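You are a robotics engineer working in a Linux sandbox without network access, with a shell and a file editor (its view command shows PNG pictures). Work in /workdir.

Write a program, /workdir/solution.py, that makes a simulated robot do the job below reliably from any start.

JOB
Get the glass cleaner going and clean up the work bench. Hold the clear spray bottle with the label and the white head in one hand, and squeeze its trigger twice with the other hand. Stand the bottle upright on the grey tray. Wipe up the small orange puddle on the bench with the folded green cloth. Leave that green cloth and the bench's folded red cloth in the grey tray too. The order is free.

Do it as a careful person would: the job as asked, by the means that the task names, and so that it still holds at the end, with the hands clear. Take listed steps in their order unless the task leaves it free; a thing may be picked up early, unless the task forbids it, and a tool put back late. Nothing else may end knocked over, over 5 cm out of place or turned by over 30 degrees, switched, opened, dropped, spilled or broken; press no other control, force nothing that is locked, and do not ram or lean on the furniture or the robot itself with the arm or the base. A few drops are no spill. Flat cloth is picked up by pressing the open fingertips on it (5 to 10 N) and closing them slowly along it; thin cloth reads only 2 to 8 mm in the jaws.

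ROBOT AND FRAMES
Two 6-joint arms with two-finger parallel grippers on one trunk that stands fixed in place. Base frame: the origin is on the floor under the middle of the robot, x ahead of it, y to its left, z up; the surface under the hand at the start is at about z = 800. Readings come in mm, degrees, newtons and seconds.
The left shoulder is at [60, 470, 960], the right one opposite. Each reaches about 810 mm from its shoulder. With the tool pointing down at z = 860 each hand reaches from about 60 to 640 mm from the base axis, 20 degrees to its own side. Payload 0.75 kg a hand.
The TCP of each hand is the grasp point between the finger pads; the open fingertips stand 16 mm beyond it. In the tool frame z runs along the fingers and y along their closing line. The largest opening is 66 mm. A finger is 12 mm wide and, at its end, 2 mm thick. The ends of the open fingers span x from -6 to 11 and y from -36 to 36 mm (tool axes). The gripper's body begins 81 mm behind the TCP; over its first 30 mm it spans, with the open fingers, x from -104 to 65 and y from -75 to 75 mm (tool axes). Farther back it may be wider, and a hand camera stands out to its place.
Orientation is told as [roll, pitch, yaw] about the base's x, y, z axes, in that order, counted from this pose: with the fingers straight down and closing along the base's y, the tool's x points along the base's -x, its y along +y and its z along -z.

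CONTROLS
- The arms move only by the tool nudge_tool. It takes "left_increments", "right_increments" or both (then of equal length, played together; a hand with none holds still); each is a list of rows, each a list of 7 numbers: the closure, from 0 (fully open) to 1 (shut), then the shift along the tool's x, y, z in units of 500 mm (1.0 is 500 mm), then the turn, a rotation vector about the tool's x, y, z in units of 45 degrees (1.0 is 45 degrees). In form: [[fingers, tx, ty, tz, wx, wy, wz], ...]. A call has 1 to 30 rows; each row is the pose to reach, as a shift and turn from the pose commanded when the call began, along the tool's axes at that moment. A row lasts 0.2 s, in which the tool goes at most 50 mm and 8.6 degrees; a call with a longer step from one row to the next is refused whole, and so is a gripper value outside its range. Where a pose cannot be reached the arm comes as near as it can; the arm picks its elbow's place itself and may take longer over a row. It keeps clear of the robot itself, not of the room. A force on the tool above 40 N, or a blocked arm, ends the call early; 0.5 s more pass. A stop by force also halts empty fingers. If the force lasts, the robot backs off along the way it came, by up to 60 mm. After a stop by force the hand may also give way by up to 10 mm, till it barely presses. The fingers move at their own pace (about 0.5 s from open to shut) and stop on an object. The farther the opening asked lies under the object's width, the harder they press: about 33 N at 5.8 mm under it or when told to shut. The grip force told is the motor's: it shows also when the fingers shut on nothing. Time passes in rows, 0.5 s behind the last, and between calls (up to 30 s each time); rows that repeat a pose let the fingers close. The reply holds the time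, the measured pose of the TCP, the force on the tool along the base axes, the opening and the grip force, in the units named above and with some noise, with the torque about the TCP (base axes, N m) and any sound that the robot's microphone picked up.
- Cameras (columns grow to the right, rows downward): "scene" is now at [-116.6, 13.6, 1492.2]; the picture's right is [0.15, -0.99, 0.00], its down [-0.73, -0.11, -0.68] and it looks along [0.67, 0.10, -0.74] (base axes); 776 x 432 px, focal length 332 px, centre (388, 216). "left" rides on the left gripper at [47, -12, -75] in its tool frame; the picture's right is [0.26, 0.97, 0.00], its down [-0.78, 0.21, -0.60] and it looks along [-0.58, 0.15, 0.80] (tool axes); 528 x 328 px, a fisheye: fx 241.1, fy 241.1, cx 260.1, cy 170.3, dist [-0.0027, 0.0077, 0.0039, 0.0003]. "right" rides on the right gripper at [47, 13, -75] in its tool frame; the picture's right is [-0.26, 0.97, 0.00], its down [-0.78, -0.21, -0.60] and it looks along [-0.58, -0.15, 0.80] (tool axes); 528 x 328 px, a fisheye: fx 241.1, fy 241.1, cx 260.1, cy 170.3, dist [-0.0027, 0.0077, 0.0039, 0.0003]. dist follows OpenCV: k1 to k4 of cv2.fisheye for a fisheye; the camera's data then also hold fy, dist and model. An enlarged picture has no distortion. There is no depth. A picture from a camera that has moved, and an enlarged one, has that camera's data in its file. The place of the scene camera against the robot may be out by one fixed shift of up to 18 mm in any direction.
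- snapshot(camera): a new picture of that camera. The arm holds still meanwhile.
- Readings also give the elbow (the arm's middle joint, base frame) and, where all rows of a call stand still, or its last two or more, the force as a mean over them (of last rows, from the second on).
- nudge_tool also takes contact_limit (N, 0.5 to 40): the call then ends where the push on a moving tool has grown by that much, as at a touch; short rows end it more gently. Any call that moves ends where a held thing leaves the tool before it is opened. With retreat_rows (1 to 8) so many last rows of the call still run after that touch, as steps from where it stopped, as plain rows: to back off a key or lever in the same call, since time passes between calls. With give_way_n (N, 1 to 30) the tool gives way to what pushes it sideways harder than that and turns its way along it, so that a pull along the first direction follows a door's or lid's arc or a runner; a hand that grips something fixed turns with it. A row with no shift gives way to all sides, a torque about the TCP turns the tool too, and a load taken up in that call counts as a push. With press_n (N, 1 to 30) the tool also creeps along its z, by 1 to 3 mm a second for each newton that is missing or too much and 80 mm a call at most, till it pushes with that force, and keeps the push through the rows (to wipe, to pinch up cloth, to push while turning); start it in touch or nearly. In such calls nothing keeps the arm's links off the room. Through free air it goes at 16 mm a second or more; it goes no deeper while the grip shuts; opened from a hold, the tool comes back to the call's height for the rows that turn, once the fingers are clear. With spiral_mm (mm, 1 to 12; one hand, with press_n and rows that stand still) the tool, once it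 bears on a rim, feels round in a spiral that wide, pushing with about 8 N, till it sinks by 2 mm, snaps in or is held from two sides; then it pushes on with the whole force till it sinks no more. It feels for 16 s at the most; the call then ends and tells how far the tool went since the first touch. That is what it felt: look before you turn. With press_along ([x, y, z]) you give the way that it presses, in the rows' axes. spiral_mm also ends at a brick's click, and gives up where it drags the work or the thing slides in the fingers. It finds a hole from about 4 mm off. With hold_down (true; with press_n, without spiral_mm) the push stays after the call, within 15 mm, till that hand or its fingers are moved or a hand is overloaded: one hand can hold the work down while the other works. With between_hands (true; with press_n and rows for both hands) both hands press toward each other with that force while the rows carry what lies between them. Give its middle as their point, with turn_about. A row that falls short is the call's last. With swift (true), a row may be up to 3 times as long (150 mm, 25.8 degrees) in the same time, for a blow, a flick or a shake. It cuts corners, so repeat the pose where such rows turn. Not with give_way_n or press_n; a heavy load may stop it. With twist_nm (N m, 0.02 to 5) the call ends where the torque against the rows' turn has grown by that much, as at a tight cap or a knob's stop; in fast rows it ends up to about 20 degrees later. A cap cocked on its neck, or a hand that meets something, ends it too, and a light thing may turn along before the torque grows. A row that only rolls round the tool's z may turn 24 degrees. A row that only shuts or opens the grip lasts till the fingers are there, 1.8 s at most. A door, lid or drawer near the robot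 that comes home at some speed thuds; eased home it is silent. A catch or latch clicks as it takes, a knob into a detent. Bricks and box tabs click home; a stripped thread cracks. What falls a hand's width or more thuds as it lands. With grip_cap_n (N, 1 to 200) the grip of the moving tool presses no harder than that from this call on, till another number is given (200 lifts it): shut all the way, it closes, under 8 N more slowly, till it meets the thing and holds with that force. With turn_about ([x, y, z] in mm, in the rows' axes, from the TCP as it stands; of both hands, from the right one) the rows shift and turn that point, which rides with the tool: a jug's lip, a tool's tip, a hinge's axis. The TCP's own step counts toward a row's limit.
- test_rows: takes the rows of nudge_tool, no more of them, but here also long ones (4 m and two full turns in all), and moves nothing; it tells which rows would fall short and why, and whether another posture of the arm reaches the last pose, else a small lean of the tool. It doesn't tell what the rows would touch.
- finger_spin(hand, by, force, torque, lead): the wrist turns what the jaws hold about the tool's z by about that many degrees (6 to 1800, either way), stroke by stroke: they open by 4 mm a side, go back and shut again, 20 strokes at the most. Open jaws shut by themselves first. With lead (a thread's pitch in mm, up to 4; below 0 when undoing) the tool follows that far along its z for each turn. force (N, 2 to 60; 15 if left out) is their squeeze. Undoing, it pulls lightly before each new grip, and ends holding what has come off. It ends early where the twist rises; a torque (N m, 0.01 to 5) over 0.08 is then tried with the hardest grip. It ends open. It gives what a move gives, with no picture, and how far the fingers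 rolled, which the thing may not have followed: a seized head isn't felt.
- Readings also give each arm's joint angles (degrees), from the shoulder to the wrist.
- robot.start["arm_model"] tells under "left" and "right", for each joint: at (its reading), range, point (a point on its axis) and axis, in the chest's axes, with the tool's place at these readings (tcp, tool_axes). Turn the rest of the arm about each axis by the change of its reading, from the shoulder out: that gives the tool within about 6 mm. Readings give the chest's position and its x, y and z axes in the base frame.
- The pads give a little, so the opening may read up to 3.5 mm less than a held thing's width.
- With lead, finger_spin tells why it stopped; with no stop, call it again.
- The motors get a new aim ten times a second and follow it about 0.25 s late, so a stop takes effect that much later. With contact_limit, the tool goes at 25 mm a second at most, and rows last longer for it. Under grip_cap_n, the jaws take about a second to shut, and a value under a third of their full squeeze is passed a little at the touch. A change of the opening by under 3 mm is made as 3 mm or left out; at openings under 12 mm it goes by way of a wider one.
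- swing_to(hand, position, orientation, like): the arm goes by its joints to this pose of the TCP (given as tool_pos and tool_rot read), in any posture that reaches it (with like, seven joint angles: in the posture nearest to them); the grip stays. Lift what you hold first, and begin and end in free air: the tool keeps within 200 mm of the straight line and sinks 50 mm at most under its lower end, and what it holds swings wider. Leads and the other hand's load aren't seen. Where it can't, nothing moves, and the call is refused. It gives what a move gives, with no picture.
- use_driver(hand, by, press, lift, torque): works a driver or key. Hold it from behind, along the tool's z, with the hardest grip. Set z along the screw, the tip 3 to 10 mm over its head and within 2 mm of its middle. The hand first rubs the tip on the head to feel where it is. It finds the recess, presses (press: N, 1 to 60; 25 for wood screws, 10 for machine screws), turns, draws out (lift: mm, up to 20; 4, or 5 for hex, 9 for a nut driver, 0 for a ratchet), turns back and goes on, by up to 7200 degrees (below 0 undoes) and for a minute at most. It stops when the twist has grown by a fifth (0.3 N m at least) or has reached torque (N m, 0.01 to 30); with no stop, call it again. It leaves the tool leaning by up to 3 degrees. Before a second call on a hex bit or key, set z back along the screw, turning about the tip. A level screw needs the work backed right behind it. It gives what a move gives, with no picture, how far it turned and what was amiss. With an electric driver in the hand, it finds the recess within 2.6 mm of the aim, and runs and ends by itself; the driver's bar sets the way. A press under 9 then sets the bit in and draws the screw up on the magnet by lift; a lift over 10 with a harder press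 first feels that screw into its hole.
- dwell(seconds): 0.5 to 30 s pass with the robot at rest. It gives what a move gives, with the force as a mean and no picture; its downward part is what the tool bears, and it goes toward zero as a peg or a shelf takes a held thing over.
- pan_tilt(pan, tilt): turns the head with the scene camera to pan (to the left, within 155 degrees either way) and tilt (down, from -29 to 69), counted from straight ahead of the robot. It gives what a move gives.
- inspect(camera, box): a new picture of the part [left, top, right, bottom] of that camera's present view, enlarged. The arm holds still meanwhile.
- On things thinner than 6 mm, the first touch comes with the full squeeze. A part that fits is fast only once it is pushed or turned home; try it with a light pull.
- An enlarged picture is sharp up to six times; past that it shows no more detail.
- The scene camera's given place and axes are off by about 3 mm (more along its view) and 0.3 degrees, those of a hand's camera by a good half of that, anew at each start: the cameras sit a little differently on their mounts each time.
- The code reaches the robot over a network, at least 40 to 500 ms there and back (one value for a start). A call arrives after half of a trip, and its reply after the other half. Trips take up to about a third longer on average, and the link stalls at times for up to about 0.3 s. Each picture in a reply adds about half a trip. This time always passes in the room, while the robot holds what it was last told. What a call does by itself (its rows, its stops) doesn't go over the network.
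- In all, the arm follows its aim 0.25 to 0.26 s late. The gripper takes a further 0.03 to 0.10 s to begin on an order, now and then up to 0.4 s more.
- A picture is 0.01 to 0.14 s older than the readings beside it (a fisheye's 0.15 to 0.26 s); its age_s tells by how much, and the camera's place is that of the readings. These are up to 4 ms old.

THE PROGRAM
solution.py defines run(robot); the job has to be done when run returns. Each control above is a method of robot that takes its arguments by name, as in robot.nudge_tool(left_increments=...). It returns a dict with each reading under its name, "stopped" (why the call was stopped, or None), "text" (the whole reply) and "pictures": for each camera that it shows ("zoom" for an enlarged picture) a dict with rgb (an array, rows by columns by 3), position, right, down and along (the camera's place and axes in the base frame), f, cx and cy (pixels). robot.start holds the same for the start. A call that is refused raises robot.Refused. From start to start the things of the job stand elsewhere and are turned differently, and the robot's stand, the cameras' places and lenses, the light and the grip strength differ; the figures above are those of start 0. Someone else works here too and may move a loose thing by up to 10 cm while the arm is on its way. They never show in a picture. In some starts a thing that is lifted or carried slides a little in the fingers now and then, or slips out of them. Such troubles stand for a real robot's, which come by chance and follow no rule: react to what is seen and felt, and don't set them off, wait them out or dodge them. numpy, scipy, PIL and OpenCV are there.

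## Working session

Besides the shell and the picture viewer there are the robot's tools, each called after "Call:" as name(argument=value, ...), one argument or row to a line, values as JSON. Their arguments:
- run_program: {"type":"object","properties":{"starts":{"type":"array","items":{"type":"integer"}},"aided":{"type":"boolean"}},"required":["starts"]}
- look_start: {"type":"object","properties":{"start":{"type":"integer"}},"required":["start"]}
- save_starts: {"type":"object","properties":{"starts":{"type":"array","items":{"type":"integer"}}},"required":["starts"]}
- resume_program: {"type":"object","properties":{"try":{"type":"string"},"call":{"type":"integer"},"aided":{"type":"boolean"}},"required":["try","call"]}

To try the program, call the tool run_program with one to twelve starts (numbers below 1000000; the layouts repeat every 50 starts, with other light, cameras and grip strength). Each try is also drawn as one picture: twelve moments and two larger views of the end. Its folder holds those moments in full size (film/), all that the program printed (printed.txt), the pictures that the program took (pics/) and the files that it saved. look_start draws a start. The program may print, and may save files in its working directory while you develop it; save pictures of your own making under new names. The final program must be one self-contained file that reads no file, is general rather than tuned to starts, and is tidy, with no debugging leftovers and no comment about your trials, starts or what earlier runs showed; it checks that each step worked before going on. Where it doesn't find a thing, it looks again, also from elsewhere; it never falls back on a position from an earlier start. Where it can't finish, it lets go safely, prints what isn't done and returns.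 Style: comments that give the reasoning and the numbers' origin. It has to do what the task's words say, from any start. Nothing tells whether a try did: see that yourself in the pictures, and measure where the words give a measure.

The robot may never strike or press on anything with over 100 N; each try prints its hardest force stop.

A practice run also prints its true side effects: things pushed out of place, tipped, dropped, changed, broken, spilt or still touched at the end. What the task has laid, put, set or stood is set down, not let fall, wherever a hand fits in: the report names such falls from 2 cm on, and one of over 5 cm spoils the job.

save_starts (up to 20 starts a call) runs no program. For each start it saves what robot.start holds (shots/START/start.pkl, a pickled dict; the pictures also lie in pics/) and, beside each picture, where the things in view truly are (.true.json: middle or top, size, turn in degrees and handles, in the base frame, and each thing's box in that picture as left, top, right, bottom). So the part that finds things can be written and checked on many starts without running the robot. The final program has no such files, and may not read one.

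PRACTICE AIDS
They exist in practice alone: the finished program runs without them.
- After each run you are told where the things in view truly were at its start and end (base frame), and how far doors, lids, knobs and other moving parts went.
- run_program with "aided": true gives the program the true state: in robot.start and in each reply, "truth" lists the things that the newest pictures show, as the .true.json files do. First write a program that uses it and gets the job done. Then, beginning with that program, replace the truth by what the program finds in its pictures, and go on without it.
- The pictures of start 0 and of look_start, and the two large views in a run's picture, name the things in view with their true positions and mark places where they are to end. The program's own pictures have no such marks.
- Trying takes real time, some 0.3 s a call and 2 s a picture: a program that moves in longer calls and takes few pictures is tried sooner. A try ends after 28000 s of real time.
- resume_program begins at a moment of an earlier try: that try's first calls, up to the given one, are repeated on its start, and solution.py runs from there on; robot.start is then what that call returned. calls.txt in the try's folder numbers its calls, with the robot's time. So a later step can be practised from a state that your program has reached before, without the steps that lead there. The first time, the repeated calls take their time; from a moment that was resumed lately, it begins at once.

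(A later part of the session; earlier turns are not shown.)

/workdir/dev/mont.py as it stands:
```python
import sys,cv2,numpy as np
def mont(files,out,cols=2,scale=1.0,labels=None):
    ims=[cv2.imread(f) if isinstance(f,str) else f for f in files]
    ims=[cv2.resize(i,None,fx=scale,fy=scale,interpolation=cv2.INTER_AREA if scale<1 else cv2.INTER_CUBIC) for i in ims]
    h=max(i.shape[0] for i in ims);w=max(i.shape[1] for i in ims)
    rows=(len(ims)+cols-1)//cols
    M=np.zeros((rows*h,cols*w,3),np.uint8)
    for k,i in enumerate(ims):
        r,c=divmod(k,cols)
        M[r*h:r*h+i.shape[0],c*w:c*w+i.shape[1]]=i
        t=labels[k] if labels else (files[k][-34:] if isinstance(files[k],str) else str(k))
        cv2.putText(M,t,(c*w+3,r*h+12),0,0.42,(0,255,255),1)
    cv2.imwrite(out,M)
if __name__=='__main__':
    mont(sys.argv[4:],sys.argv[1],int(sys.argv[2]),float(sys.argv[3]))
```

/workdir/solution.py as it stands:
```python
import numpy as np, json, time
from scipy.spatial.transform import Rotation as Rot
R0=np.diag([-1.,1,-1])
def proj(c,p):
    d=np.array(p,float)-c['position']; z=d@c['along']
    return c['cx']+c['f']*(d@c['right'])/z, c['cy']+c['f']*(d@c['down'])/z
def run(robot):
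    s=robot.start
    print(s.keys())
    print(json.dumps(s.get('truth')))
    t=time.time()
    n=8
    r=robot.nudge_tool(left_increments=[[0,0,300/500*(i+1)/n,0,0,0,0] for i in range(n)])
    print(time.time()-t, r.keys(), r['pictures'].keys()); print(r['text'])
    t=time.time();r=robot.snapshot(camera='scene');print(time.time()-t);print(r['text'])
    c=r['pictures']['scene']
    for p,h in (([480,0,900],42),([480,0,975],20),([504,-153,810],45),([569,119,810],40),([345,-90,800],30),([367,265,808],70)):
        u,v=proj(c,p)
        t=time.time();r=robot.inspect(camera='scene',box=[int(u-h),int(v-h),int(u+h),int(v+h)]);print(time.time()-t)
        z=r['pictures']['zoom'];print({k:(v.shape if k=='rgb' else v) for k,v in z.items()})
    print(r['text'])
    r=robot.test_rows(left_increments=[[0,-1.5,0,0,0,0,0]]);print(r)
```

Call:
run_program(
  starts=[0],
  aided=true,
)

```text
start 0: the program ran to its end; ended at 4 s after 9 calls; force stops 0; side effects: none; picture: runs/002_start0/film.png
truly, at the start (base frame, mm): labelled spray bottle middle [480.0, 0.0, 882.0], turned -90.0 degrees; labelled spray trigger middle [480.0, 25.0, 974.0], turned to -0.0 degrees (shut 0.0, open 22.0); tray middle [367.0, 265.0, 808.0], turned -100.0 degrees; cleaning cloth middle [504.0, -153.0, 809.0], its own corners [[445.0, -54.0, 802.0], [444.0, -70.0, 807.0], [429.0, -69.0, 810.0], [454.0, -58.0, 816.0]], 29% lying open; cleaning cloth middle [569.0, 119.0, 806.0], its own corners [[516.0, 191.0, 802.0], [512.0, 180.0, 802.0], [512.0, 182.0, 806.0], [521.0, 189.0, 807.0]], 27% lying open; labelled spray head middle [480.0, 6.0, 906.0], turned -90.0 degrees; worn scouring pad middle [640.0, -735.0, 805.0]; cleaning cloth middle [642.0, -512.0, 802.0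], its own corners [[482.0, -368.0, 801.0], [497.0, -650.0, 801.0], [784.0, -646.0, 804.0], [770.0, -364.0, 801.0]], 100% lying open; top right drawer middle [440.0, -585.0, 667.0], slid to 0.0 (shut 0.0, open 400.0)
truly, at the end (base frame, mm): labelled spray bottle middle [480.0, 0.0, 882.0], turned -90.0 degrees; labelled spray trigger middle [480.0, 25.0, 974.0], turned to -0.0 degrees (shut 0.0, open 22.0); tray middle [367.0, 265.0, 808.0], turned -100.0 degrees; cleaning cloth middle [504.0, -153.0, 809.0], its own corners [[445.0, -54.0, 802.0], [444.0, -70.0, 807.0], [429.0, -69.0, 810.0], [454.0, -58.0, 816.0]], 29% lying open; cleaning cloth middle [569.0, 119.0, 806.0], its own corners [[516.0, 191.0, 802.0], [512.0, 180.0, 802.0], [512.0, 182.0, 806.0], [521.0, 189.0, 807.0]], 27% lying open; worn scouring pad middle [640.0, -735.0, 805.0]; cleaning cloth middle [642.0, -512.0, 802.0], its own corners [[482.0, -368.0, 801.0], [497.0, -650.0, 801.0], [784.0, -646.0, 804.0], [770.0, -364.0, 801.0]], 100% lying open; top right drawer middle [440.0, -585.0, 667.0], slid to 0.0 (shut 0.0, open 400.0); squeegee middle [640.0, 490.0, 812.0], turned -2.0 degrees; top left drawer middle [440.0, 385.0, 667.0], slid to 0.0 (shut 0.0, open 400.0)
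truly, parts that move: labelled spray trigger turns from 0 (shut) to 22 (open) degrees: -0 at the start, -0 to -0 on the way, -0 at the end; top right drawer slides from 0 (shut) to 400 (open) mm: 0 at the start, 0 to 0 on the way, 0 at the end; top left drawer slides from 0 (shut) to 400 (open) mm: 0 at the start, 0 to 0 on the way, 0 at the end
nd would fall short: row 1 (row 1: the arm is stretched; short by 482.0 mm and 0.0 degrees; no clear posture reaches the last pose from here)', 'left hand would fall short': 'row 1 (row 1: the arm is stretched; short by 482.0 mm and 0.0 degrees; no clear posture reaches the last pose from here)', 'truth': [{'name': 'labelled spray bottle', 'centre': [480.0, 0.0, 882.0], 'size': [48.0, 47.0, 164.0], 'yaw': -90.0, 'tilt': 0, 'foot_top_z': [800.0, 964.0]}, {'name': 'labelled spray trigger', 'centre': [480.0, 25.0, 974.0], 'handles': [[480.0, 31.0, 966.0]], 'moves': 'turns', 'axis': [-1.0, 0.0, 0.0], 'pivot': [480.0, 21.0, 991.0], 'now': -0.0, 'shut_open': [0.0, 22.0]}, {'name': 'tray', 'centre': [367.0, 265.0, 808.0], 'size': [255.0, 205.0, 16.0], 'yaw': -100.0, 'tilt': 0, 'foot_top_z': [800.0, 816.0]}, {'name': 'cleaning cloth', 'centre': [504.0, -153.0, 809.0], 'corners': [[566.0, -244.0, 805.0], [561.0, -54.0, 802.0], [429.0, -69.0, 810.0], [447.0, -249.0, 820.0]], 'top_z': 829.0, 'own_corners': [[445.0, -54.0, 802.0], [444.0, -70.0, 807.0], [429.0, -69.0, 810.0], [454.0, -58.0, 816.0]], 'lies_open': 0.29}, {'name': 'cleaning cloth', 'centre': [569.0, 119.0, 806.0], 'corners': [[642.0, 172.0, 803.0], [516.0, 191.0, 802.0], [499.0, 70.0, 818.0], [621.0, 50.0, 801.0]], 'top_z': 827.0, 'own_corners': [[516.0, 191.0, 802.0], [512.0, 180.0, 802.0], [512.0, 182.0, 806.0], [521.0, 189.0, 807.0]], 'lies_open': 0.27}, {'name': 'worn scouring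 pad', 'centre': [640.0, -735.0, 805.0], 'corners': [[716.0, -688.0, 805.0], [568.0, -683.0, 805.0], [564.0, -782.0, 805.0], [712.0, -787.0, 804.0]], 'top_z': 809.0}, {'name': 'cleaning cloth', 'centre': [642.0, -512.0, 802.0], 'corners': [[784.0, -646.0, 804.0], [770.0, -364.0, 801.0], [482.0, -368.0, 801.0], [497.0, -650.0, 801.0]], 'top_z': 805.0, 'own_corners': [[482.0, -368.0, 801.0], [497.0, -650.0, 801.0], [784.0, -646.0, 804.0], [770.0, -364.0, 801.0]], 'lies_open': 1.0}, {'name': 'top right drawer', 'centre': [440.0, -585.0, 667.0], 'handles': [[216.0, -585.0, 706.0]], 'moves': 'slides', 'axis': [-1.0, 0.0, 0.0], 'now': 0.0, 'shut_open': [0.0, 400.0]}, {'name': 'squeegee', 'centre': [640.0, 490.0, 812.0], 'size': [250.0, 180.0, 25.0], 'yaw': -2.0, 'tilt': 0, 'foot_top_z': [800.0, 825.0], 'handles': [[639.0, 457.0, 812.0]]}, {'name': 'top left drawer', 'centre': [440.0, 385.0, 667.0], 'handles': [[216.0, 385.0, 706.0]], 'moves': 'slides', 'axis': [-1.0, 0.0, 0.0], 'now': 0.0, 'shut_open': [0.0, 400.0]}], 'pictures': {}}
```

```bash
cd /workdir; ls runs runs/002_start0 runs/002_start0/*/; cut -c1-420 runs/002_start0/printed.txt; cat runs/002_start0/calls.txt | cut -c1-200
```

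```text
runs:
002_start0

runs/002_start0:
calls.txt
film
film.png
pics
printed.txt
solution.py

runs/002_start0/film/:
00_0s.png
01_0s.png
02_0s.png
03_2s.png
04_2s.png
05_2s.png
06_2s.png
07_2s.png
08_2s.png
09_4s.png
10_4s.png
11_4s.png

runs/002_start0/pics/:
000_left.json
000_left.png
000_right.json
000_right.png
000_scene.json
000_scene.png
002_scene.json
002_scene.png
003_zoom.json
003_zoom.png
004_zoom.json
004_zoom.png
005_zoom.json
005_zoom.png
006_zoom.json
006_zoom.png
007_zoom.json
007_zoom.png
008_zoom.json
008_zoom.png
dict_keys(['stopped', 'text', 'time_s', 'left_tool_pos', 'left_tool_rot', 'left_ft_force', 'left_wrist_torque', 'left_width', 'left_grasp_force', 'left_joint angles', 'left_elbow', 'right_tool_pos', 'right_tool_rot', 'right_ft_force', 'right_wrist_torque', 'right_width', 'right_grasp_force', 'right_joint angles', 'right_elbow', 'chest position', 'chest axes', 'head pan, tilt', 'truth', 'pictures', 'arm_model'])
[{"name": "labelled spray bottle", "centre": [480.0, 0.0, 882.0], "size": [48.0, 47.0, 164.0], "yaw": -90.0, "tilt": 0, "foot_top_z": [800.0, 964.0]}, {"name": "labelled spray trigger", "centre": [480.0, 25.0, 974.0], "handles": [[480.0, 31.0, 966.0]], "moves": "turns", "axis": [-1.0, 0.0, 0.0], "pivot": [480.0, 21.0, 991.0], "now": -0.0, "shut_open": [0.0, 22.0]}, {"name": "tray", "centre": [367.0, 265.0, 808.0], "s
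2.212291955947876 dict_keys(['stopped', 'text', 'time_s', 'left_tool_pos', 'left_tool_rot', 'left_ft_force', 'left_wrist_torque', 'left_width', 'left_grasp_force', 'left_joint angles', 'left_elbow', 'right_tool_pos', 'right_tool_rot', 'right_ft_force', 'right_wrist_torque', 'right_width', 'right_grasp_force', 'right_joint angles', 'right_elbow', "left joints allow a turn about the tool's z of", 'chest position', 'che
time_s: 2.2
left_tool_pos: [314.2, 472.6, 1075.5]
left_tool_rot: [-0.4, 0.8, -0.2]
left_ft_force: [14.0, -0.1, 5.5]
left_wrist_torque: [0.08, -0.3, 0.05]
left_width: 66.0
left_grasp_force: 0.0
left_joint angles: [-0.8, -19.3, 0.0, 106.9, 0.3, 93.2, -1.1]
left_elbow: [17.1, 468.9, 1263.0]
right_tool_pos: [368.3, -664.7, 1060.5]
right_tool_rot: [1.2, 1.8, 0.0]
right_ft_force: [2.3, -0.9, 1.9]
right_wrist_torque: [-0.04, 0.11, -0.02]
right_width: 66.0
right_grasp_force: 0.0
right_joint angles: [-32.3, 2.4, 0.0, 87.0, 0.1, 92.8, -32.3]
right_elbow: [120.9, -509.0, 1256.8]
left joints allow a turn about the tool's z of: [170.0, -170.0]
chest position: [-0.0, -0.0, 960.1]
chest axes: [[1.0, 0.0, 0.0], [0.0, 1.0, 0.0], [0.0, 0.0, 1.0]]
head pan, tilt: [8.5, 47.5]
0.7278084754943848
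taken
0.7203118801116943
{'position': array([-116.6,   13.6, 1492.2]), 'right': array([ 0.1482, -0.989 ,  0.    ]), 'down': array([-0.7293, -0.1093, -0.6754]), 'along': array([ 0.668 ,  0.1001, -0.7374]), 'f': 1709.8, 'cx': 182.3, 'cy': 288.0, 'age_s': 0.032, 'rgb': (432, 776, 3)}
0.6001949310302734
{'position': array([-116.6,   13.6, 1492.2]), 'right': array([ 0.1482, -0.989 ,  0.    ]), 'down': array([-0.7293, -0.1093, -0.6754]), 'along': array([ 0.668 ,  0.1001, -0.7374]), 'f': 3590.5, 'cx': -76.4, 'cy': 615.6, 'age_s': 0.043, 'rgb': (432, 776, 3)}
0.6224217414855957
{'position': array([-116.6,   13.6, 1492.2]), 'right': array([ 0.1482, -0.989 ,  0.    ]), 'down': array([-0.7293, -0.1093, -0.6754]), 'along': array([ 0.668 ,  0.1001, -0.7374]), 'f': 1595.8, 'cx': -63.2, 'cy': 172.8, 'age_s': 0.02, 'rgb': (432, 776, 3)}
0.6655042171478271
{'position': array([-116.6,   13.6, 1492.2]), 'right': array([ 0.1482, -0.989 ,  0.    ]), 'down': array([-0.7293, -0.1093, -0.6754]), 'along': array([ 0.668 ,  0.1001, -0.7374]), 'f': 1795.3, 'cx': 393.4, 'cy': 313.2, 'age_s': 0.038, 'rgb': (432, 776, 3)}
0.6059532165527344
{'position': array([-116.6,   13.6, 1492.2]), 'right': array([ 0.1482, -0.989 ,  0.    ]), 'down': array([-0.7293, -0.1093, -0.6754]), 'along': array([ 0.668 ,  0.1001, -0.7374]), 'f': 2393.7, 'cx': -116.0, 'cy': -201.6, 'age_s': 0.025, 'rgb': (432, 776, 3)}
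0.6984374523162842
{'position': array([-116.6,   13.6, 1492.2]), 'right': array([ 0.1482, -0.989 ,  0.    ]), 'down': array([-0.7293, -0.1093, -0.6754]), 'along': array([ 0.668 ,  0.1001, -0.7374]), 'f': 1025.9, 'cx': 604.0, 'cy': 120.3, 'age_s': 0.046, 'rgb': (432, 776, 3)}
3.09 times; it has an f, cx and cy of its own
{'stopped': None, 'text': 'left hand would fall short: row 1 (row 1: the arm is stretched; short by 482.0 mm and 0.0 degrees; no clear posture reaches the last pose from here)', 'left hand would fall short': 'row 1 (row 1: the arm is stretched; short by 482.0 mm and 0.0 degrees; no clear posture reaches the last pose from here)', 'truth': [{'name': 'labelled spray bottle', 'centre': [480.0, 0.0, 882.0], 'size': [48.0
1 2.2 s nudge_tool
2 2.4 s snapshot
3 2.6 s inspect
4 2.8 s inspect
5 3.0 s inspect
6 3.3 s inspect
7 3.5 s inspect
8 3.7 s inspect
9 3.9 s test_rows
```

View /workdir/runs/002_start0/film.png

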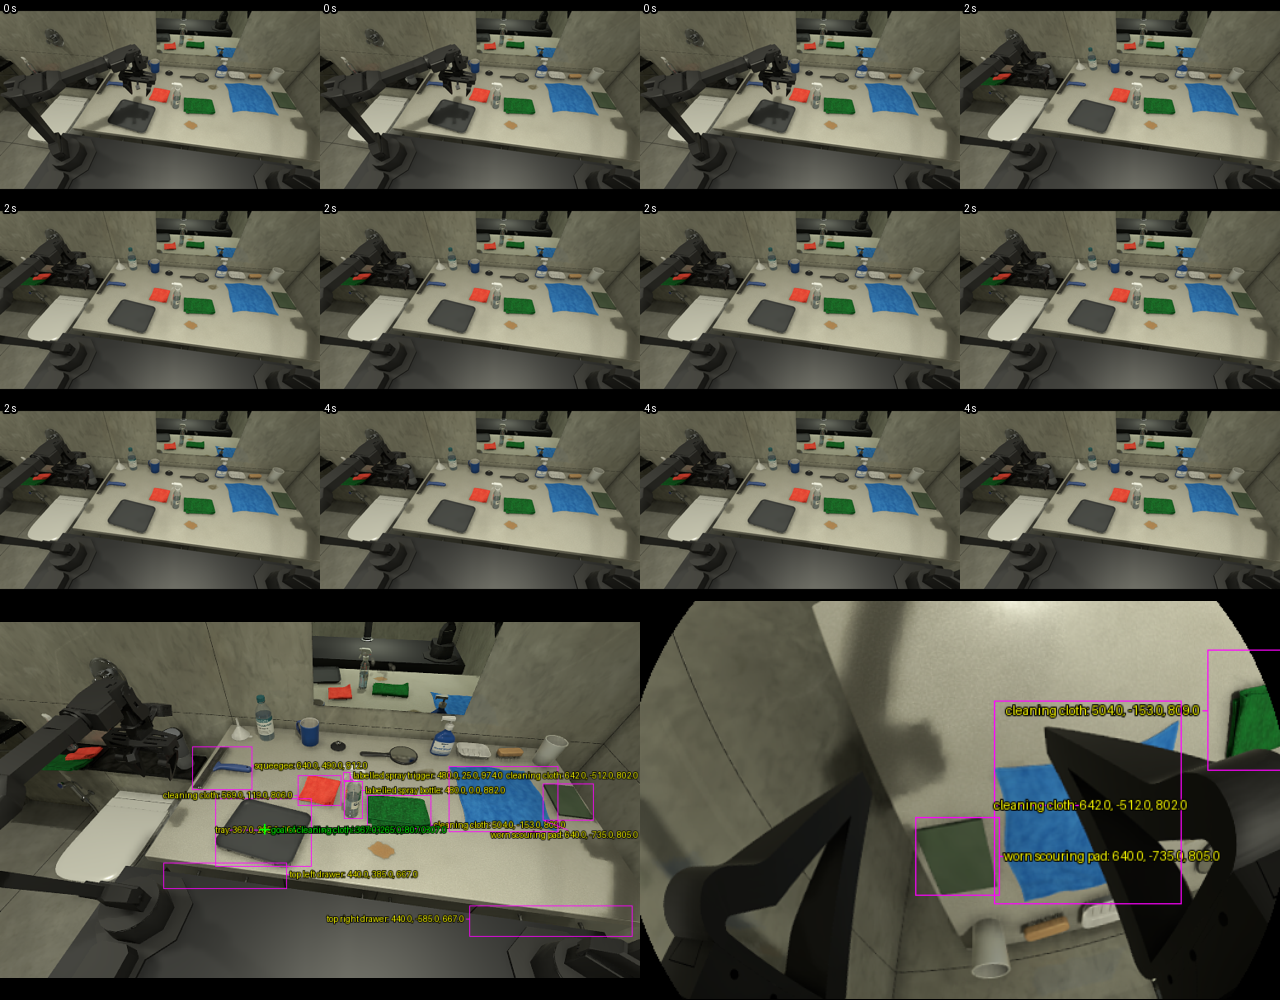

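```bash
cd /workdir; python3 dev/mont.py tmp/a.png 2 1 runs/002_start0/pics/00[3-8]_zoom.png
```

```text
(no output)
```

View /workdir/tmp/a.png

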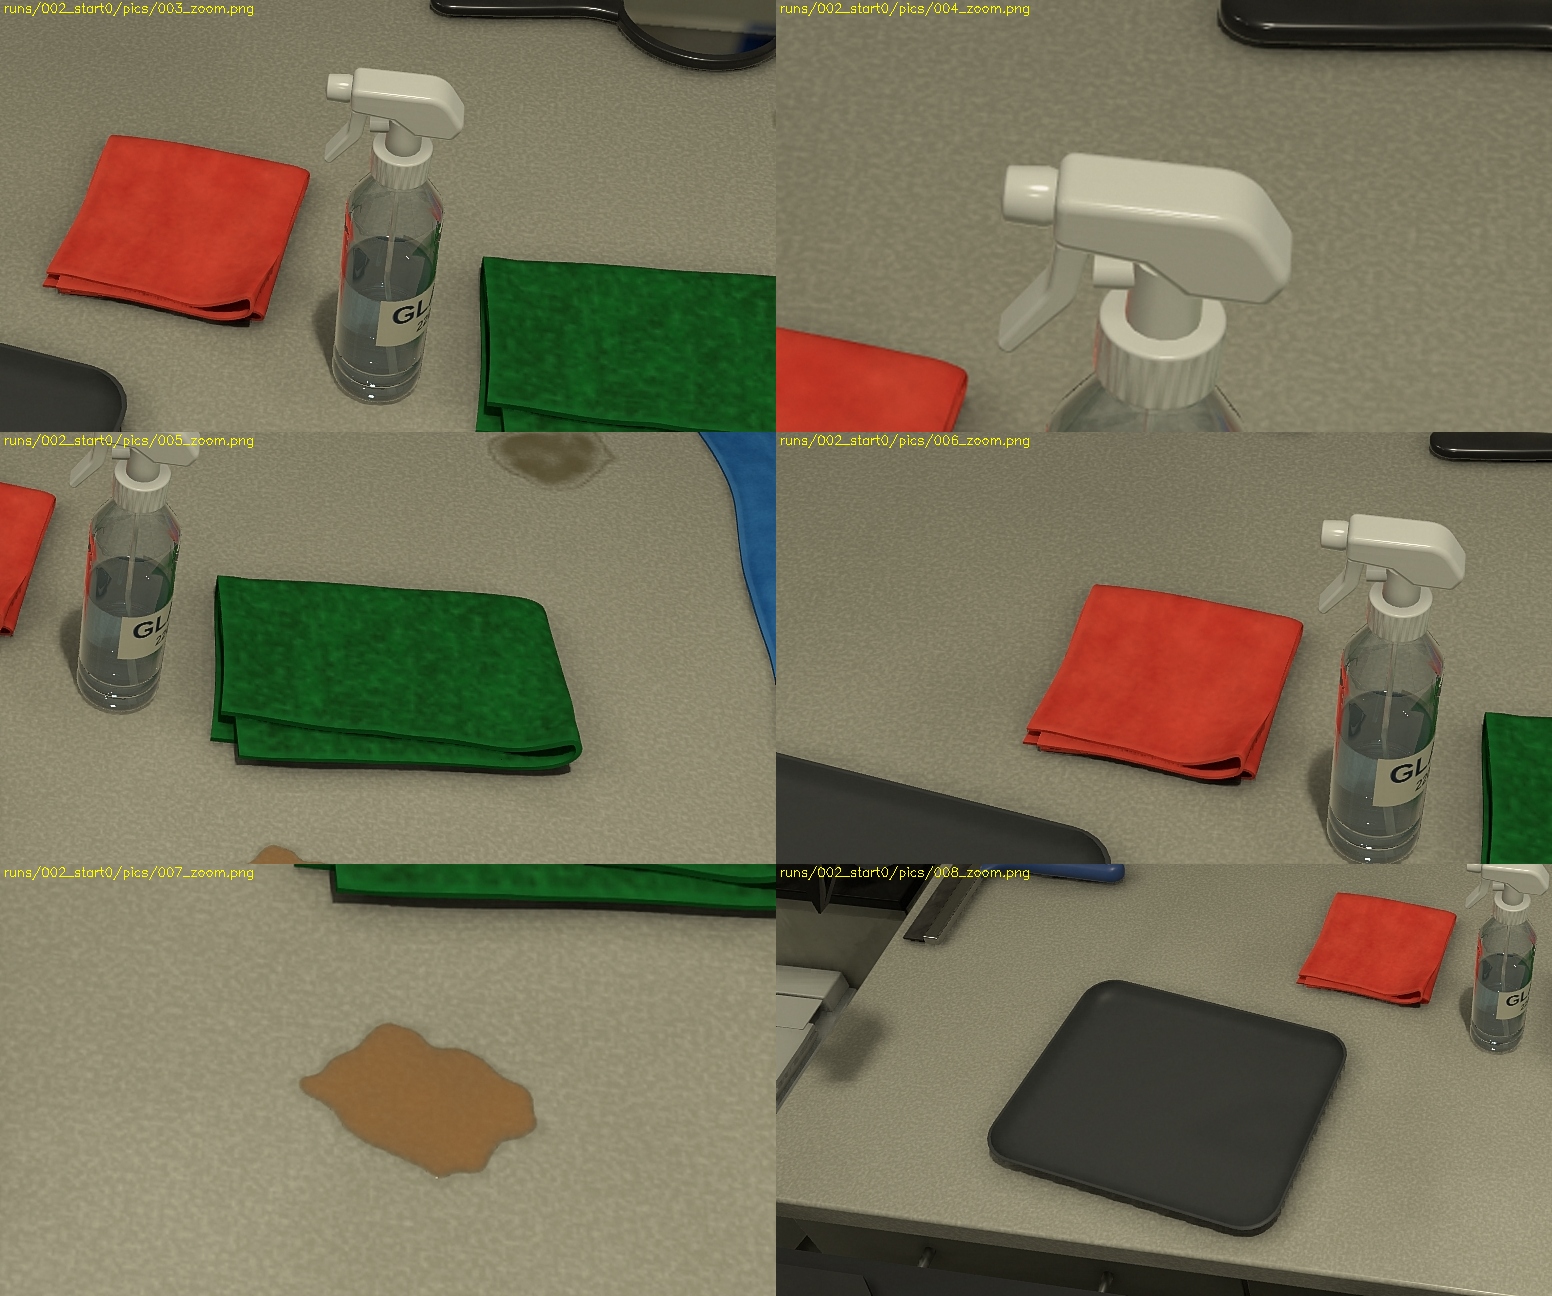

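```bash
cd /workdir; cat > dev/u.py <<'E'
import json,cv2,numpy as np
def load(p):
    c=json.load(open(p.replace('.png','.json')))
    for k in ('position','right','down','along','dist'):
        if k in c: c[k]=np.array(c[k],float)
    c['rgb']=cv2.imread(p)[:,:,::-1].copy()
    return c
E
python3 - <<'E'
import sys; sys.path.insert(0,'dev')
from u import *
c=load('runs/002_start0/pics/004_zoom.png')
def hit(c,u,v,ax,val):
    d=c['along']+c['right']*(u-c['cx'])/c['f']+c['down']*(v-c['cy'])/c['f']
    return (c['position']+d*(val-c['position'][ax])/d[ax]).round(1)
for n,(u,v),x in [('nozzle tip',(1004,192),480),('nozzle base',(1056,197),480),('trig tip',(1003,342),480),('trig knee front',(1047,280),480),('trig knee back',(1078,290),480),('trig top',(1058,240),480),('collar top c',(1163,322),480),('collar L',(1100,315),480),('collar R',(1226,328),480),('head top front',(1065,162),480),('head top back',(1235,185),480),('back',(1291,240),480),('back low',(1290,275),480),('stem L',(1130,300),480),('stem R',(1202,305),480),('collar bot front',(1152,407),466)]:
    print(n,hit(c,u-776,v,0,x))
c=load('runs/002_start0/pics/003_zoom.png')
for n,(u,v),x in [('foot front',(376,403),457),('L',(333,360),480),('R',(421,368),480),('shoulder L',(346,205),480),('shoulder R',(443,212),480)]:
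    print(n,hit(c,u,v,0,x))
c=load('runs/002_start0/pics/007_zoom.png')
for u,v in [(300,1083),(536,1120),(385,1023),(440,1177)]: print(hit(c,u,v-864,2,800))
c=load('runs/002_start0/pics/008_zoom.png')
P=[hit(c,u-776,v-864,2,816) for u,v in [(1100,981),(1343,1040),(1268,1228),(990,1148)]];print(P,np.mean(P,0))
E
```

```text
nozzle tip [480.   36.3 980.3]
nozzle base [480.   25.  980.4]
trig tip [480.   33.7 936.3]
trig knee front [480.   25.2 956.2]
trig knee back [480.   18.2 954.2]
trig top [480.   23.7 968.2]
collar top c [480.   -1.3 947.2]
collar L [480.   12.8 947.4]
collar R [480.  -15.2 947.3]
head top front [480.   23.8 990.4]
head top back [480.  -12.7 988.6]
back [480.  -26.3 974.7]
back low [480.  -27.3 964.7]
stem L [480.    6.6 952.8]
stem R [480.   -9.3 953.4]
collar bot front [ 4.660e+02 -9.000e-01  9.343e+02]
foot front [457.   -3.8 785.9]
L [480.   21.2 789.7]
R [480.  -25.7 791.3]
shoulder L [480.   22.5 906.4]
shoulder R [480.  -24.2 908.5]
[340.7 -60.  800. ]
[ 337.9 -138.3  800. ]
[369.4 -88.2 800. ]
[ 311.3 -106.5  800. ]
[array([462.7, 354.2, 816. ]), array([427.7, 127. , 816. ]), array([243.8, 150.8, 816. ]), array([279.7, 380.5, 816. ])] [353.475 253.125 816.   ]
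```

```bash
cd /workdir; cat > dev/lib0.py <<'E'
import numpy as np, json, time, cv2, pickle
from scipy.spatial.transform import Rotation as Rot
R0=np.diag([-1.,1,-1])
SH={'left':np.array([60.,470,960]),'right':np.array([60.,-470,960])}
def rz(a): return Rot.from_euler('z',a,degrees=True).as_matrix()
def ry(a): return Rot.from_euler('y',a,degrees=True).as_matrix()
def aim(az,dip): return rz(az)@ry(dip-90)@R0
def rpy(R): return Rot.from_matrix(R@R0).as_euler('xyz',degrees=True)
def ik(side,p,R,flip=1):
    w=np.array(p,float)-200*R[:,2]-SH[side]
    az=np.degrees(np.arctan2(w[1],w[0])); h=np.hypot(*w[:2]); d=np.linalg.norm(w)
    a,b=305.9,300.
    if d>a+b-1 or d<30: return None
    el=np.degrees(np.arctan2(w[2],h))
    up=el+np.degrees(np.arccos((a*a+d*d-b*b)/(2*a*d))); fo=el-np.degrees(np.arccos((b*b+d*d-a*a)/(2*b*d)))
    q2=90-11.31-up; q3=90-fo-q2
    F=rz(az)@ry(-fo); L=F.T@R; z=L[:,2]
    q5=flip*np.degrees(np.arccos(np.clip(z[0],-1,1))); q4=np.degrees(np.arctan2(flip*z[1],-flip*z[2]))
    M=(Rot.from_euler('x',q4,degrees=True).as_matrix()@ry(q5)).T@L
    q6=np.degrees(np.arctan2(M[2,1],M[1,1]))
    s=1 if side=='right' else -1
    return np.array([s*az,q2,0,q3,s*q4,q5,s*q6])
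def proj(c,p):
    d=np.array(p,float)-c['position']; x,y,z=d@c['right'],d@c['down'],d@c['along']
    if 'dist' in c:
        r=np.hypot(x,y);t=np.arctan2(r,z);k=c['dist'];td=t*(1+k[0]*t**2+k[1]*t**4+k[2]*t**6+k[3]*t**8)
        return np.stack([c['cx']+c['f']*td*x/r,c['cy']+c['f']*td*y/r],-1)
    return np.stack([c['cx']+c['f']*x/z, c['cy']+c['f']*y/z],-1)
class B:
    def __init__(s,robot):
        s.robot=robot; s.r=dict(robot.start); s.g={h:(1. if s.r[h+'_grasp_force']>5 else 1-s.r[h+'_width']/66) for h in SH}; s.n=0; s.log=[]
    def call(s,name,**k):
        r=getattr(s.robot,name)(**k); s.n+=1
        extra={a:b for a,b in r.items() if a not in s.robot.start and 'allow' not in a}
        s.r.update(r); s.log.append((s.n,name,k,{a:b for a,b in r.items() if a!='pictures'}))
        pickle.dump(s.log,open('log.pkl','wb'))
        if r['stopped'] or extra: print('  #',s.n,name,r['stopped'],extra)
        return r
    def p(s,h): return np.array(s.r[h+'_tool_pos'])
    def R(s,h): return Rot.from_euler('xyz',s.r[h+'_tool_rot'],degrees=True).as_matrix()@R0
    def st(s,h,t=''): print(s.n,t,h[0],'t',s.r['time_s'],s.r[h+'_tool_pos'],s.r[h+'_tool_rot'],'F',s.r[h+'_ft_force'],'w',s.r[h+'_width'],s.r[h+'_grasp_force'])
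    def move(s,h,p=None,R=None,v=150,w=35,g=None,hold=0,n=None,**k):
        p0,Ra=s.p(h),s.R(h)
        d=Ra.T@(np.array(p,float)-p0) if p is not None else np.zeros(3)
        rv=Rot.from_matrix(Ra.T@R).as_rotvec(degrees=True) if R is not None else np.zeros(3)
        n=n or int(max(1,np.ceil(np.linalg.norm(d)/v/.2),np.ceil(np.linalg.norm(rv)/w/.2)))
        n=min(n,30-hold)
        g0=s.g[h]; g=g0 if g is None else g
        rows=[[float(np.clip(g0+(g-g0)*f,0,1)),*map(float,d*f/500),*map(float,rv*f/45)] for f in np.arange(1,n+1)/n]
        rows+=rows[-1:]*hold
        s.g[h]=g
        return s.call('nudge_tool',**{h+'_increments':rows},**k)
    def by(s,h,d,**k): return s.move(h,s.p(h)+np.array(d,float),**k)
    def go(s,h,p,R,**k):
        s.move(h,p,R,**k)
        for i in range(2):
            if np.linalg.norm(s.p(h)-p)>2: s.move(h,p,R)
    def swing(s,h,p,R,flip=1):
        q=ik(h,p,R,flip); print('swing',h,q.round())
        return s.call('swing_to',hand=h,position=list(map(float,p)),orientation=rpy(R).tolist(),like=q.tolist())
    def snap(s,c): 
        return s.call('snapshot',camera=c)['pictures'][c]
    def zoom(s,p,half):
        if not hasattr(s,'sc'): s.sc=s.snap('scene')
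        c=s.sc;u,v=proj(c,p);h=half*c['f']/((np.array(p)-c['position'])@c['along'])
        return s.call('inspect',camera='scene',box=[int(max(0,u-h)),int(max(0,v-h)),int(min(776,u+h)),int(min(432,v+h))])['pictures']['zoom']
    def truth(s,name,near=None):
        T=[t for t in s.r['truth'] if t['name']==name]
        if near is not None: T.sort(key=lambda t:np.linalg.norm(np.array(t['centre'][:2])-near[:2]))
        return T[0] if T else None
E
python3 - <<'E'
import sys; sys.path.insert(0,'dev')
from lib0 import *
d=pickle.load(open('shots/0/start.pkl','rb'))
def fk(m,q):
    R=np.eye(3);t=np.zeros(3)
    for i in range(7):
        if i==2: continue
        Q=Rot.from_rotvec(np.array(m['axis'][i])*np.radians(q[i]-m['at'][i])).as_matrix();p=np.array(m['point'][i])
        t=t+R@(p-Q@p);R=R@Q
    return R@m['tcp']+t+[0,0,960],R@np.array(m['tool_axes']).T
for h in SH:
    R=Rot.from_euler('xyz',d[h+'_tool_rot'],degrees=True).as_matrix()@R0
    print(ik(h,d[h+'_tool_pos'],R).round(1),d[h+'_joint angles'])
    for fl in (1,-1):
        R=aim(90 if h=='right' else -10,15);q=ik(h,[480,0,880],R,fl);p,R2=fk(d['arm_model'][h],q);print(q.round(1),p.round(1),np.abs(R2-R).max().round(4))
E
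cat > dev/e1.py <<'E'
def run(robot):
    b=B(robot);h='right'
    b.move('left',[300,470,1080],aim(0,90))
    c=np.array(b.truth('cleaning cloth',np.array([504,-150]))['centre'])
    R=aim(0,90)
    b.go(h,[c[0],c[1]-10,900],R);b.st(h,'above');b.snap(h);b.zoom(c+[0,0,80],170)
    b.go(h,[c[0],c[1]-10,850],R);b.st(h,'near')
    b.move(h,n=12,press_n=7);b.st(h,'pressed');print(b.r['text']);b.snap(h);b.zoom(c,110)
    b.move(h,g=1,n=12,hold=3,press_n=7);b.st(h,'closed');b.snap(h);b.zoom(c,110);print(b.truth('cleaning cloth',c))
    b.by(h,[0,0,60],v=60);b.st(h,'up');b.zoom(c,130);print(b.truth('cleaning cloth',c))
    b.by(h,[0,0,80],v=60);b.st(h,'up');b.snap(h);b.zoom(c+[0,0,60],130);print(b.truth('cleaning cloth',c))
E
cat dev/lib0.py dev/e1.py > solution.py
```

```text
[50.   5.8  0.  79.9 -0.1 94.9 49.9] [50.0, 5.9, 0.0, 79.8, 0.0, 94.9, 49.8]
[  62.2   47.     0.    82.1 -102.7   51.5  128.3] [4.796e+02 2.000e-01 8.803e+02] 0.0009
[ 62.2  47.    0.   82.1  77.3 -51.5 -51.7] [4.798e+02 4.000e-01 8.804e+02] 0.0011
[-32.3   2.4   0.   87.   -0.1  92.8 -32.3] [-32.3, 2.4, 0.0, 87.0, -0.1, 92.8, -32.3]
[  33.4   48.5    0.    78.8   98.2   54.6 -125.4] [ 4.797e+02 -4.000e-01  8.804e+02] 0.0008
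[ 33.4  48.5   0.   78.8 -81.8 -54.6  54.6] [ 4.798e+02 -3.000e-01  8.805e+02] 0.0008
```

Call:
run_program(
  starts=[0],
  aided=true,
)

```text
start 0: the program ran to its end; ended at 25 s after 20 calls; force stops 0; side effects: bench green cloth is still touched; bench green cloth was laid on the spill, not wiped over it; picture: runs/003_start0/film.png
truly, at the start (base frame, mm): labelled spray bottle middle [480.0, 0.0, 882.0], turned -90.0 degrees; labelled spray trigger middle [480.0, 25.0, 974.0], turned to -0.0 degrees (shut 0.0, open 22.0); tray middle [367.0, 265.0, 808.0], turned -100.0 degrees; cleaning cloth middle [504.0, -153.0, 809.0], its own corners [[445.0, -54.0, 802.0], [444.0, -70.0, 807.0], [429.0, -69.0, 810.0], [454.0, -58.0, 816.0]], 29% lying open; cleaning cloth middle [569.0, 119.0, 806.0], its own corners [[516.0, 191.0, 802.0], [512.0, 180.0, 802.0], [512.0, 182.0, 806.0], [521.0, 189.0, 807.0]], 27% lying open; labelled spray head middle [480.0, 6.0, 906.0], turned -90.0 degrees; worn scouring pad middle [640.0, -735.0, 805.0]; cleaning cloth middle [642.0, -512.0, 802.0], its own corners [[482.0, -368.0, 801.0], [497.0, -650.0, 801.0], [784.0, -646.0, 804.0], [770.0, -364.0, 801.0]], 100% lying open; top right drawer middle [440.0, -585.0, 667.0], slid to 0.0 (shut 0.0, open 400.0)
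truly, at the end (base frame, mm): labelled spray bottle middle [480.0, 0.0, 882.0], turned -90.0 degrees; labelled spray trigger middle [480.0, 25.0, 974.0], turned to -0.0 degrees (shut 0.0, open 22.0); tray middle [367.0, 265.0, 808.0], turned -100.0 degrees; cleaning cloth middle [499.0, -166.0, 894.0], its own corners [[442.0, -159.0, 826.0], [440.0, -146.0, 851.0], [423.0, -136.0, 858.0], [447.0, -135.0, 852.0]], 12% lying open; cleaning cloth middle [569.0, 119.0, 806.0], its own corners [[516.0, 191.0, 802.0], [512.0, 180.0, 802.0], [512.0, 182.0, 806.0], [521.0, 189.0, 807.0]], 27% lying open; labelled spray head middle [480.0, 6.0, 906.0], turned -90.0 degrees; hand mirror middle [810.0, -130.0, 806.0], turned -86.0 degrees; hand wash bottle pump middle [860.0, -330.0, 958.0], slid to -0.0 (shut 0.0, open 13.0); cleaning cloth middle [642.0, -512.0, 802.0], its own corners [[482.0, -368.0, 801.0], [497.0, -650.0, 801.0], [784.0, -646.0, 804.0], [770.0, -364.0, 801.0]], 100% lying open; hand wash bottle middle [860.0, -340.0, 868.0], turned -90.0 degrees; squeegee middle [640.0, 490.0, 812.0], turned -2.0 degrees; basin plug middle [840.0, 80.0, 815.0], turned -90.0 degrees; top left drawer middle [440.0, 385.0, 667.0], slid to 0.0 (shut 0.0, open 400.0)
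truly, parts that move: labelled spray trigger turns from 0 (shut) to 22 (open) degrees: -0 at the start, -0 to -0 on the way, -0 at the end; top right drawer slides from 0 (shut) to 400 (open) mm: 0 at the start, 0 to 0 on the way, 0 at the end; top left drawer slides from 0 (shut) to 400 (open) mm: 0 at the start, 0 to 0 on the way, 0 at the end; hand wash bottle pump slides from 0 (shut) to 13 (open) mm: -0 at the start, -0 to -0 on the way, -0 at the end
 [-0.8, 0.7, 0.1]
left_ft_force: [7.4, -0.6, 0.0]
left_mean force: [7.07, -0.51, 1.09]
left_wrist_torque: [0.12, -0.21, 0.07]
left_width: 66.0
left_grasp_force: 0.0
left_joint angles: [-0.6, -21.8, 0.0, 108.8, 0.8, 93.7, -0.5]
left_elbow: [3.9, 469.0, 1260.8]
right_tool_pos: [506.2, -160.8, 826.8]
right_tool_rot: [0.6, -0.7, 0.1]
right_ft_force: [3.1, 2.8, 10.7]
right_mean force: [-0.03, 0.4, 5.85]
right_wrist_torque: [-0.22, 0.32, -0.01]
right_width: 65.8
right_grasp_force: 0.0
right_joint angles: [34.7, 45.8, 0.0, 63.6, 0.2, 69.7, 34.4]
right_elbow: [271.0, -323.9, 1125.8]
right joints allow a turn about the tool's z of: [140.0, -210.0]
chest position: [-0.1, -0.0, 960.1]
chest axes: [[1.0, 0.0, 0.0002], [0.0, 1.0, 0.0], [-0.0002, 0.0, 1.0]]
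head pan, tilt: [8.5, 47.5]
  # 11 snapshot None {'taken': ''}
  # 12 inspect None {'5.33 times; it has an f, cx and cy of its own': ''}
  # 13 nudge_tool None {'left_mean force': [6.01, -0.46, 0.35], 'right_mean force': [-3.05, -1.64, 11.28]}
13 closed r t 20.0 [507.7, -159.9, 826.3] [0.9, -1.1, 0.3] F [1.1, 1.0, 10.9] w 15.6 30.7
  # 14 snapshot None {'taken': ''}
  # 15 inspect None {'5.33 times; it has an f, cx and cy of its own': ''}
{'name': 'cleaning cloth', 'centre': [506.0, -154.0, 813.0], 'corners': [[560.0, -228.0, 805.0], [561.0, -75.0, 802.0], [435.0, -89.0, 811.0], [452.0, -222.0, 826.0]], 'top_z': 843.0, 'own_corners': [[452.0, -75.0, 802.0], [450.0, -91.0, 807.0], [435.0, -89.0, 811.0], [461.0, -81.0, 816.0]], 'lies_open': 0.21}
16 up r t 22.1 [500.7, -165.0, 851.4] [-1.4, 2.2, 0.2] F [-0.6, -0.6, -8.6] w 14.8 27.2
  # 17 inspect None {'4.55 times; it has an f, cx and cy of its own': ''}
{'name': 'cleaning cloth', 'centre': [499.0, -162.0, 825.0], 'corners': [[554.0, -228.0, 807.0], [555.0, -89.0, 811.0], [424.0, -106.0, 810.0], [438.0, -222.0, 819.0]], 'top_z': 867.0, 'own_corners': [[442.0, -93.0, 802.0], [441.0, -108.0, 807.0], [424.0, -106.0, 810.0], [449.0, -95.0, 816.0]], 'lies_open': 0.2}
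18 up r t 24.3 [501.5, -165.4, 931.4] [-1.5, 2.2, 0.1] F [-0.1, -1.2, -8.5] w 14.8 27.1
  # 19 snapshot None {'taken': ''}
  # 20 inspect None {'4.28 times; it has an f, cx and cy of its own': ''}
{'name': 'cleaning cloth', 'centre': [499.0, -166.0, 894.0], 'corners': [[555.0, -216.0, 872.0], [542.0, -112.0, 845.0], [423.0, -137.0, 858.0], [440.0, -214.0, 887.0]], 'top_z': 946.0, 'own_corners': [[442.0, -158.0, 826.0], [439.0, -146.0, 851.0], [423.0, -137.0, 858.0], [447.0, -135.0, 852.0]], 'lies_open': 0.12}
```

```bash
cd /workdir; head -12 runs/003_start0/printed.txt; python3 dev/mont.py tmp/a.png 3 0.7 $(ls runs/003_start0/pics/*.png | tail -n +4)
```

```text
3 above r t 8.1 [504.5, -163.1, 898.6] [-0.6, -0.2, 0.0] F [-17.0, -11.6, -1.0] w 66.0 0.1
  # 4 snapshot None {'taken': ''}
  # 5 snapshot None {'taken': ''}
  # 6 inspect None {'3.22 times; it has an f, cx and cy of its own': ''}
9 near r t 11.8 [501.5, -164.0, 844.9] [-0.3, 0.7, 0.1] F [-14.3, -9.4, -1.8] w 66.0 0.0
  # 10 nudge_tool None {'left_mean force': [7.07, -0.51, 1.09], 'right_mean force': [-0.03, 0.4, 5.85]}
10 pressed r t 14.9 [506.2, -160.8, 826.8] [0.6, -0.7, 0.1] F [3.1, 2.8, 10.7] w 65.8 0.0
time_s: 14.9
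left_tool_pos: [301.2, 470.0, 1076.6]
left_tool_rot: [-0.8, 0.7, 0.1]
left_ft_force: [7.4, -0.6, 0.0]
left_mean force: [7.07, -0.51, 1.09]
```

View /workdir/tmp/a.png

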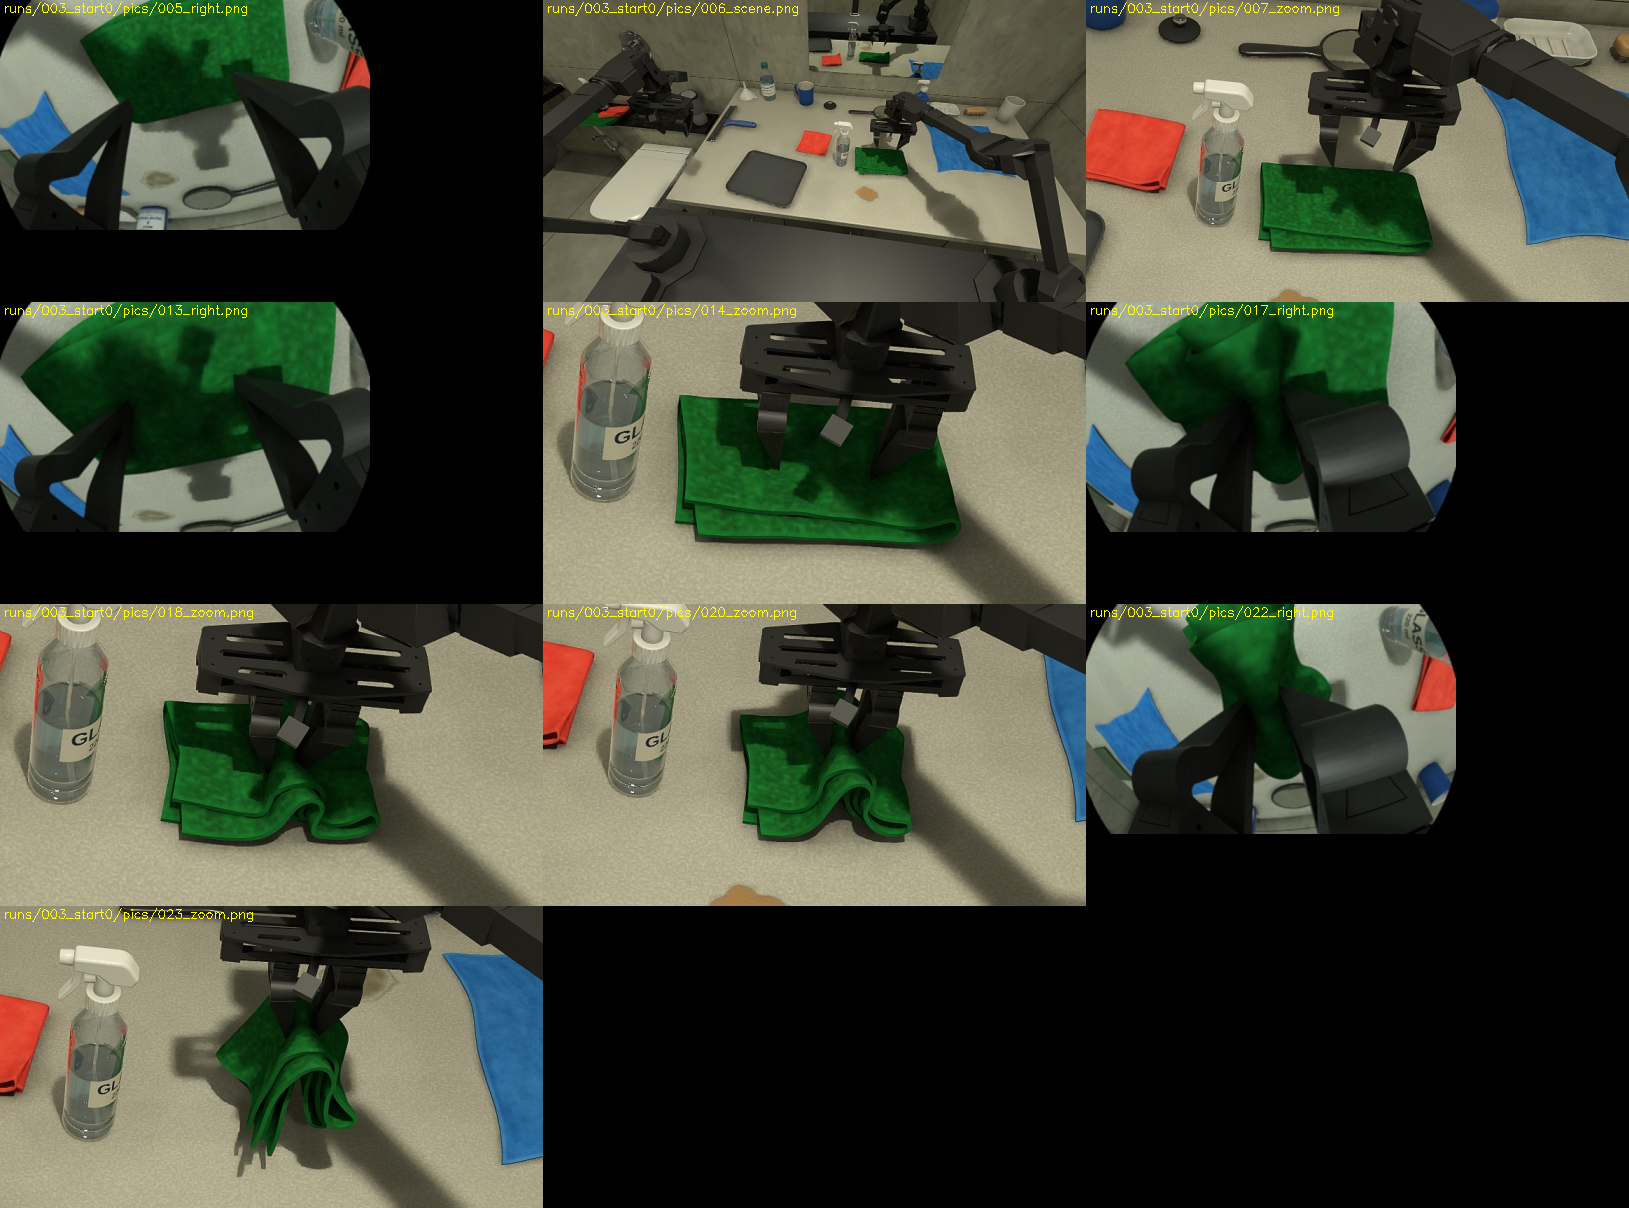

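```bash
cd /workdir; python3 - <<'E'
s=open('dev/lib0.py').read()
s=s.replace("r=getattr(s.robot,name)(**k); s.n+=1","t0=time.time(); r=getattr(s.robot,name)(**k); s.n+=1; r['real']=time.time()-t0")
s=s.replace("and 'allow' not in a}","and not any(w in a for w in ('allow','real','taken','times;','mean force'))}")
open('dev/lib0.py','w').write(s)
E
cat > dev/e2.py <<'E'
def run(robot):
    T0=time.time()
    b=B(robot);h='right';l='left'
    def tb(t=''):
        x=b.truth('labelled spray bottle');y=b.truth('labelled spray trigger')
        print('   TRUE',t,x and (x['centre'],x['yaw'],x['tilt']),y and (y['pivot'],y['now'],y['axis']))
    c=np.array(b.truth('labelled spray bottle')['centre'])
    b.move(l,[300,470,1080],aim(0,90),v=220)
    b.move(h,[330,-330,1080],aim(0,90),v=220)
    b.call('pan_tilt',pan=0,tilt=48);b.zoom(c+[0,0,20],130)
    R=aim(90,15);P=np.array([c[0],c[1],890]);z=R[:,2]
    b.swing(h,P-z*130+[0,0,60],R,-1);b.st(h,'swung');b.snap(h)
    b.go(h,P-z*80,R);b.st(h,'pre');b.snap(h);b.zoom(c+[0,-60,20],170)
    b.move(h,P+z*4,R,v=60);b.st(h,'in');b.snap(h);b.zoom(c+[0,-30,20],130);tb()
    b.move(h,g=1,n=4);b.st(h,'closed');b.snap(h);tb()
    b.by(h,[0,0,35],v=60);b.st(h,'lift');b.zoom(c+[0,-30,50],130);tb()
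    b.go(h,[400,c[1]*.3,925],aim(50,15),v=80);b.st(h,'shown');b.zoom(b.p(h)+[0,0,30],130);b.snap(h);tb()
    t=b.truth('labelled spray trigger');ax=np.array(t['axis']);az=np.degrees(np.arctan2(-ax[1],-ax[0]))
    R=aim(az,10);y=R[:,1];z=R[:,2]
    Q=np.array(t['pivot'])-11*y+[0,0,-33]
    b.swing(l,Q-z*140+[0,0,20],R,-1);b.st(l,'swung');b.snap(l)
    b.go(l,Q-z*70,R);b.st(l,'pre');b.snap(l);b.zoom(Q,130)
    b.go(l,Q-z*40,R);b.st(l,'pre');b.snap(l)
    b.move(l,Q,R,v=50);b.st(l,'in');b.snap(l);b.zoom(Q,70);b.snap(h);tb()
    for i in range(2):
        b.by(l,-6*y,g=1,n=5,hold=2);b.st(l,'squeezed');b.st(h);b.snap(l);b.zoom(Q,130);tb()
        b.by(l,6*y,g=0,n=3,hold=2);b.st(l,'open');tb()
    b.by(l,-z*100);b.snap('scene');tb()
    print('real',time.time()-T0)
E
cat dev/lib0.py dev/e2.py > solution.py
```

```text
(no output)
```

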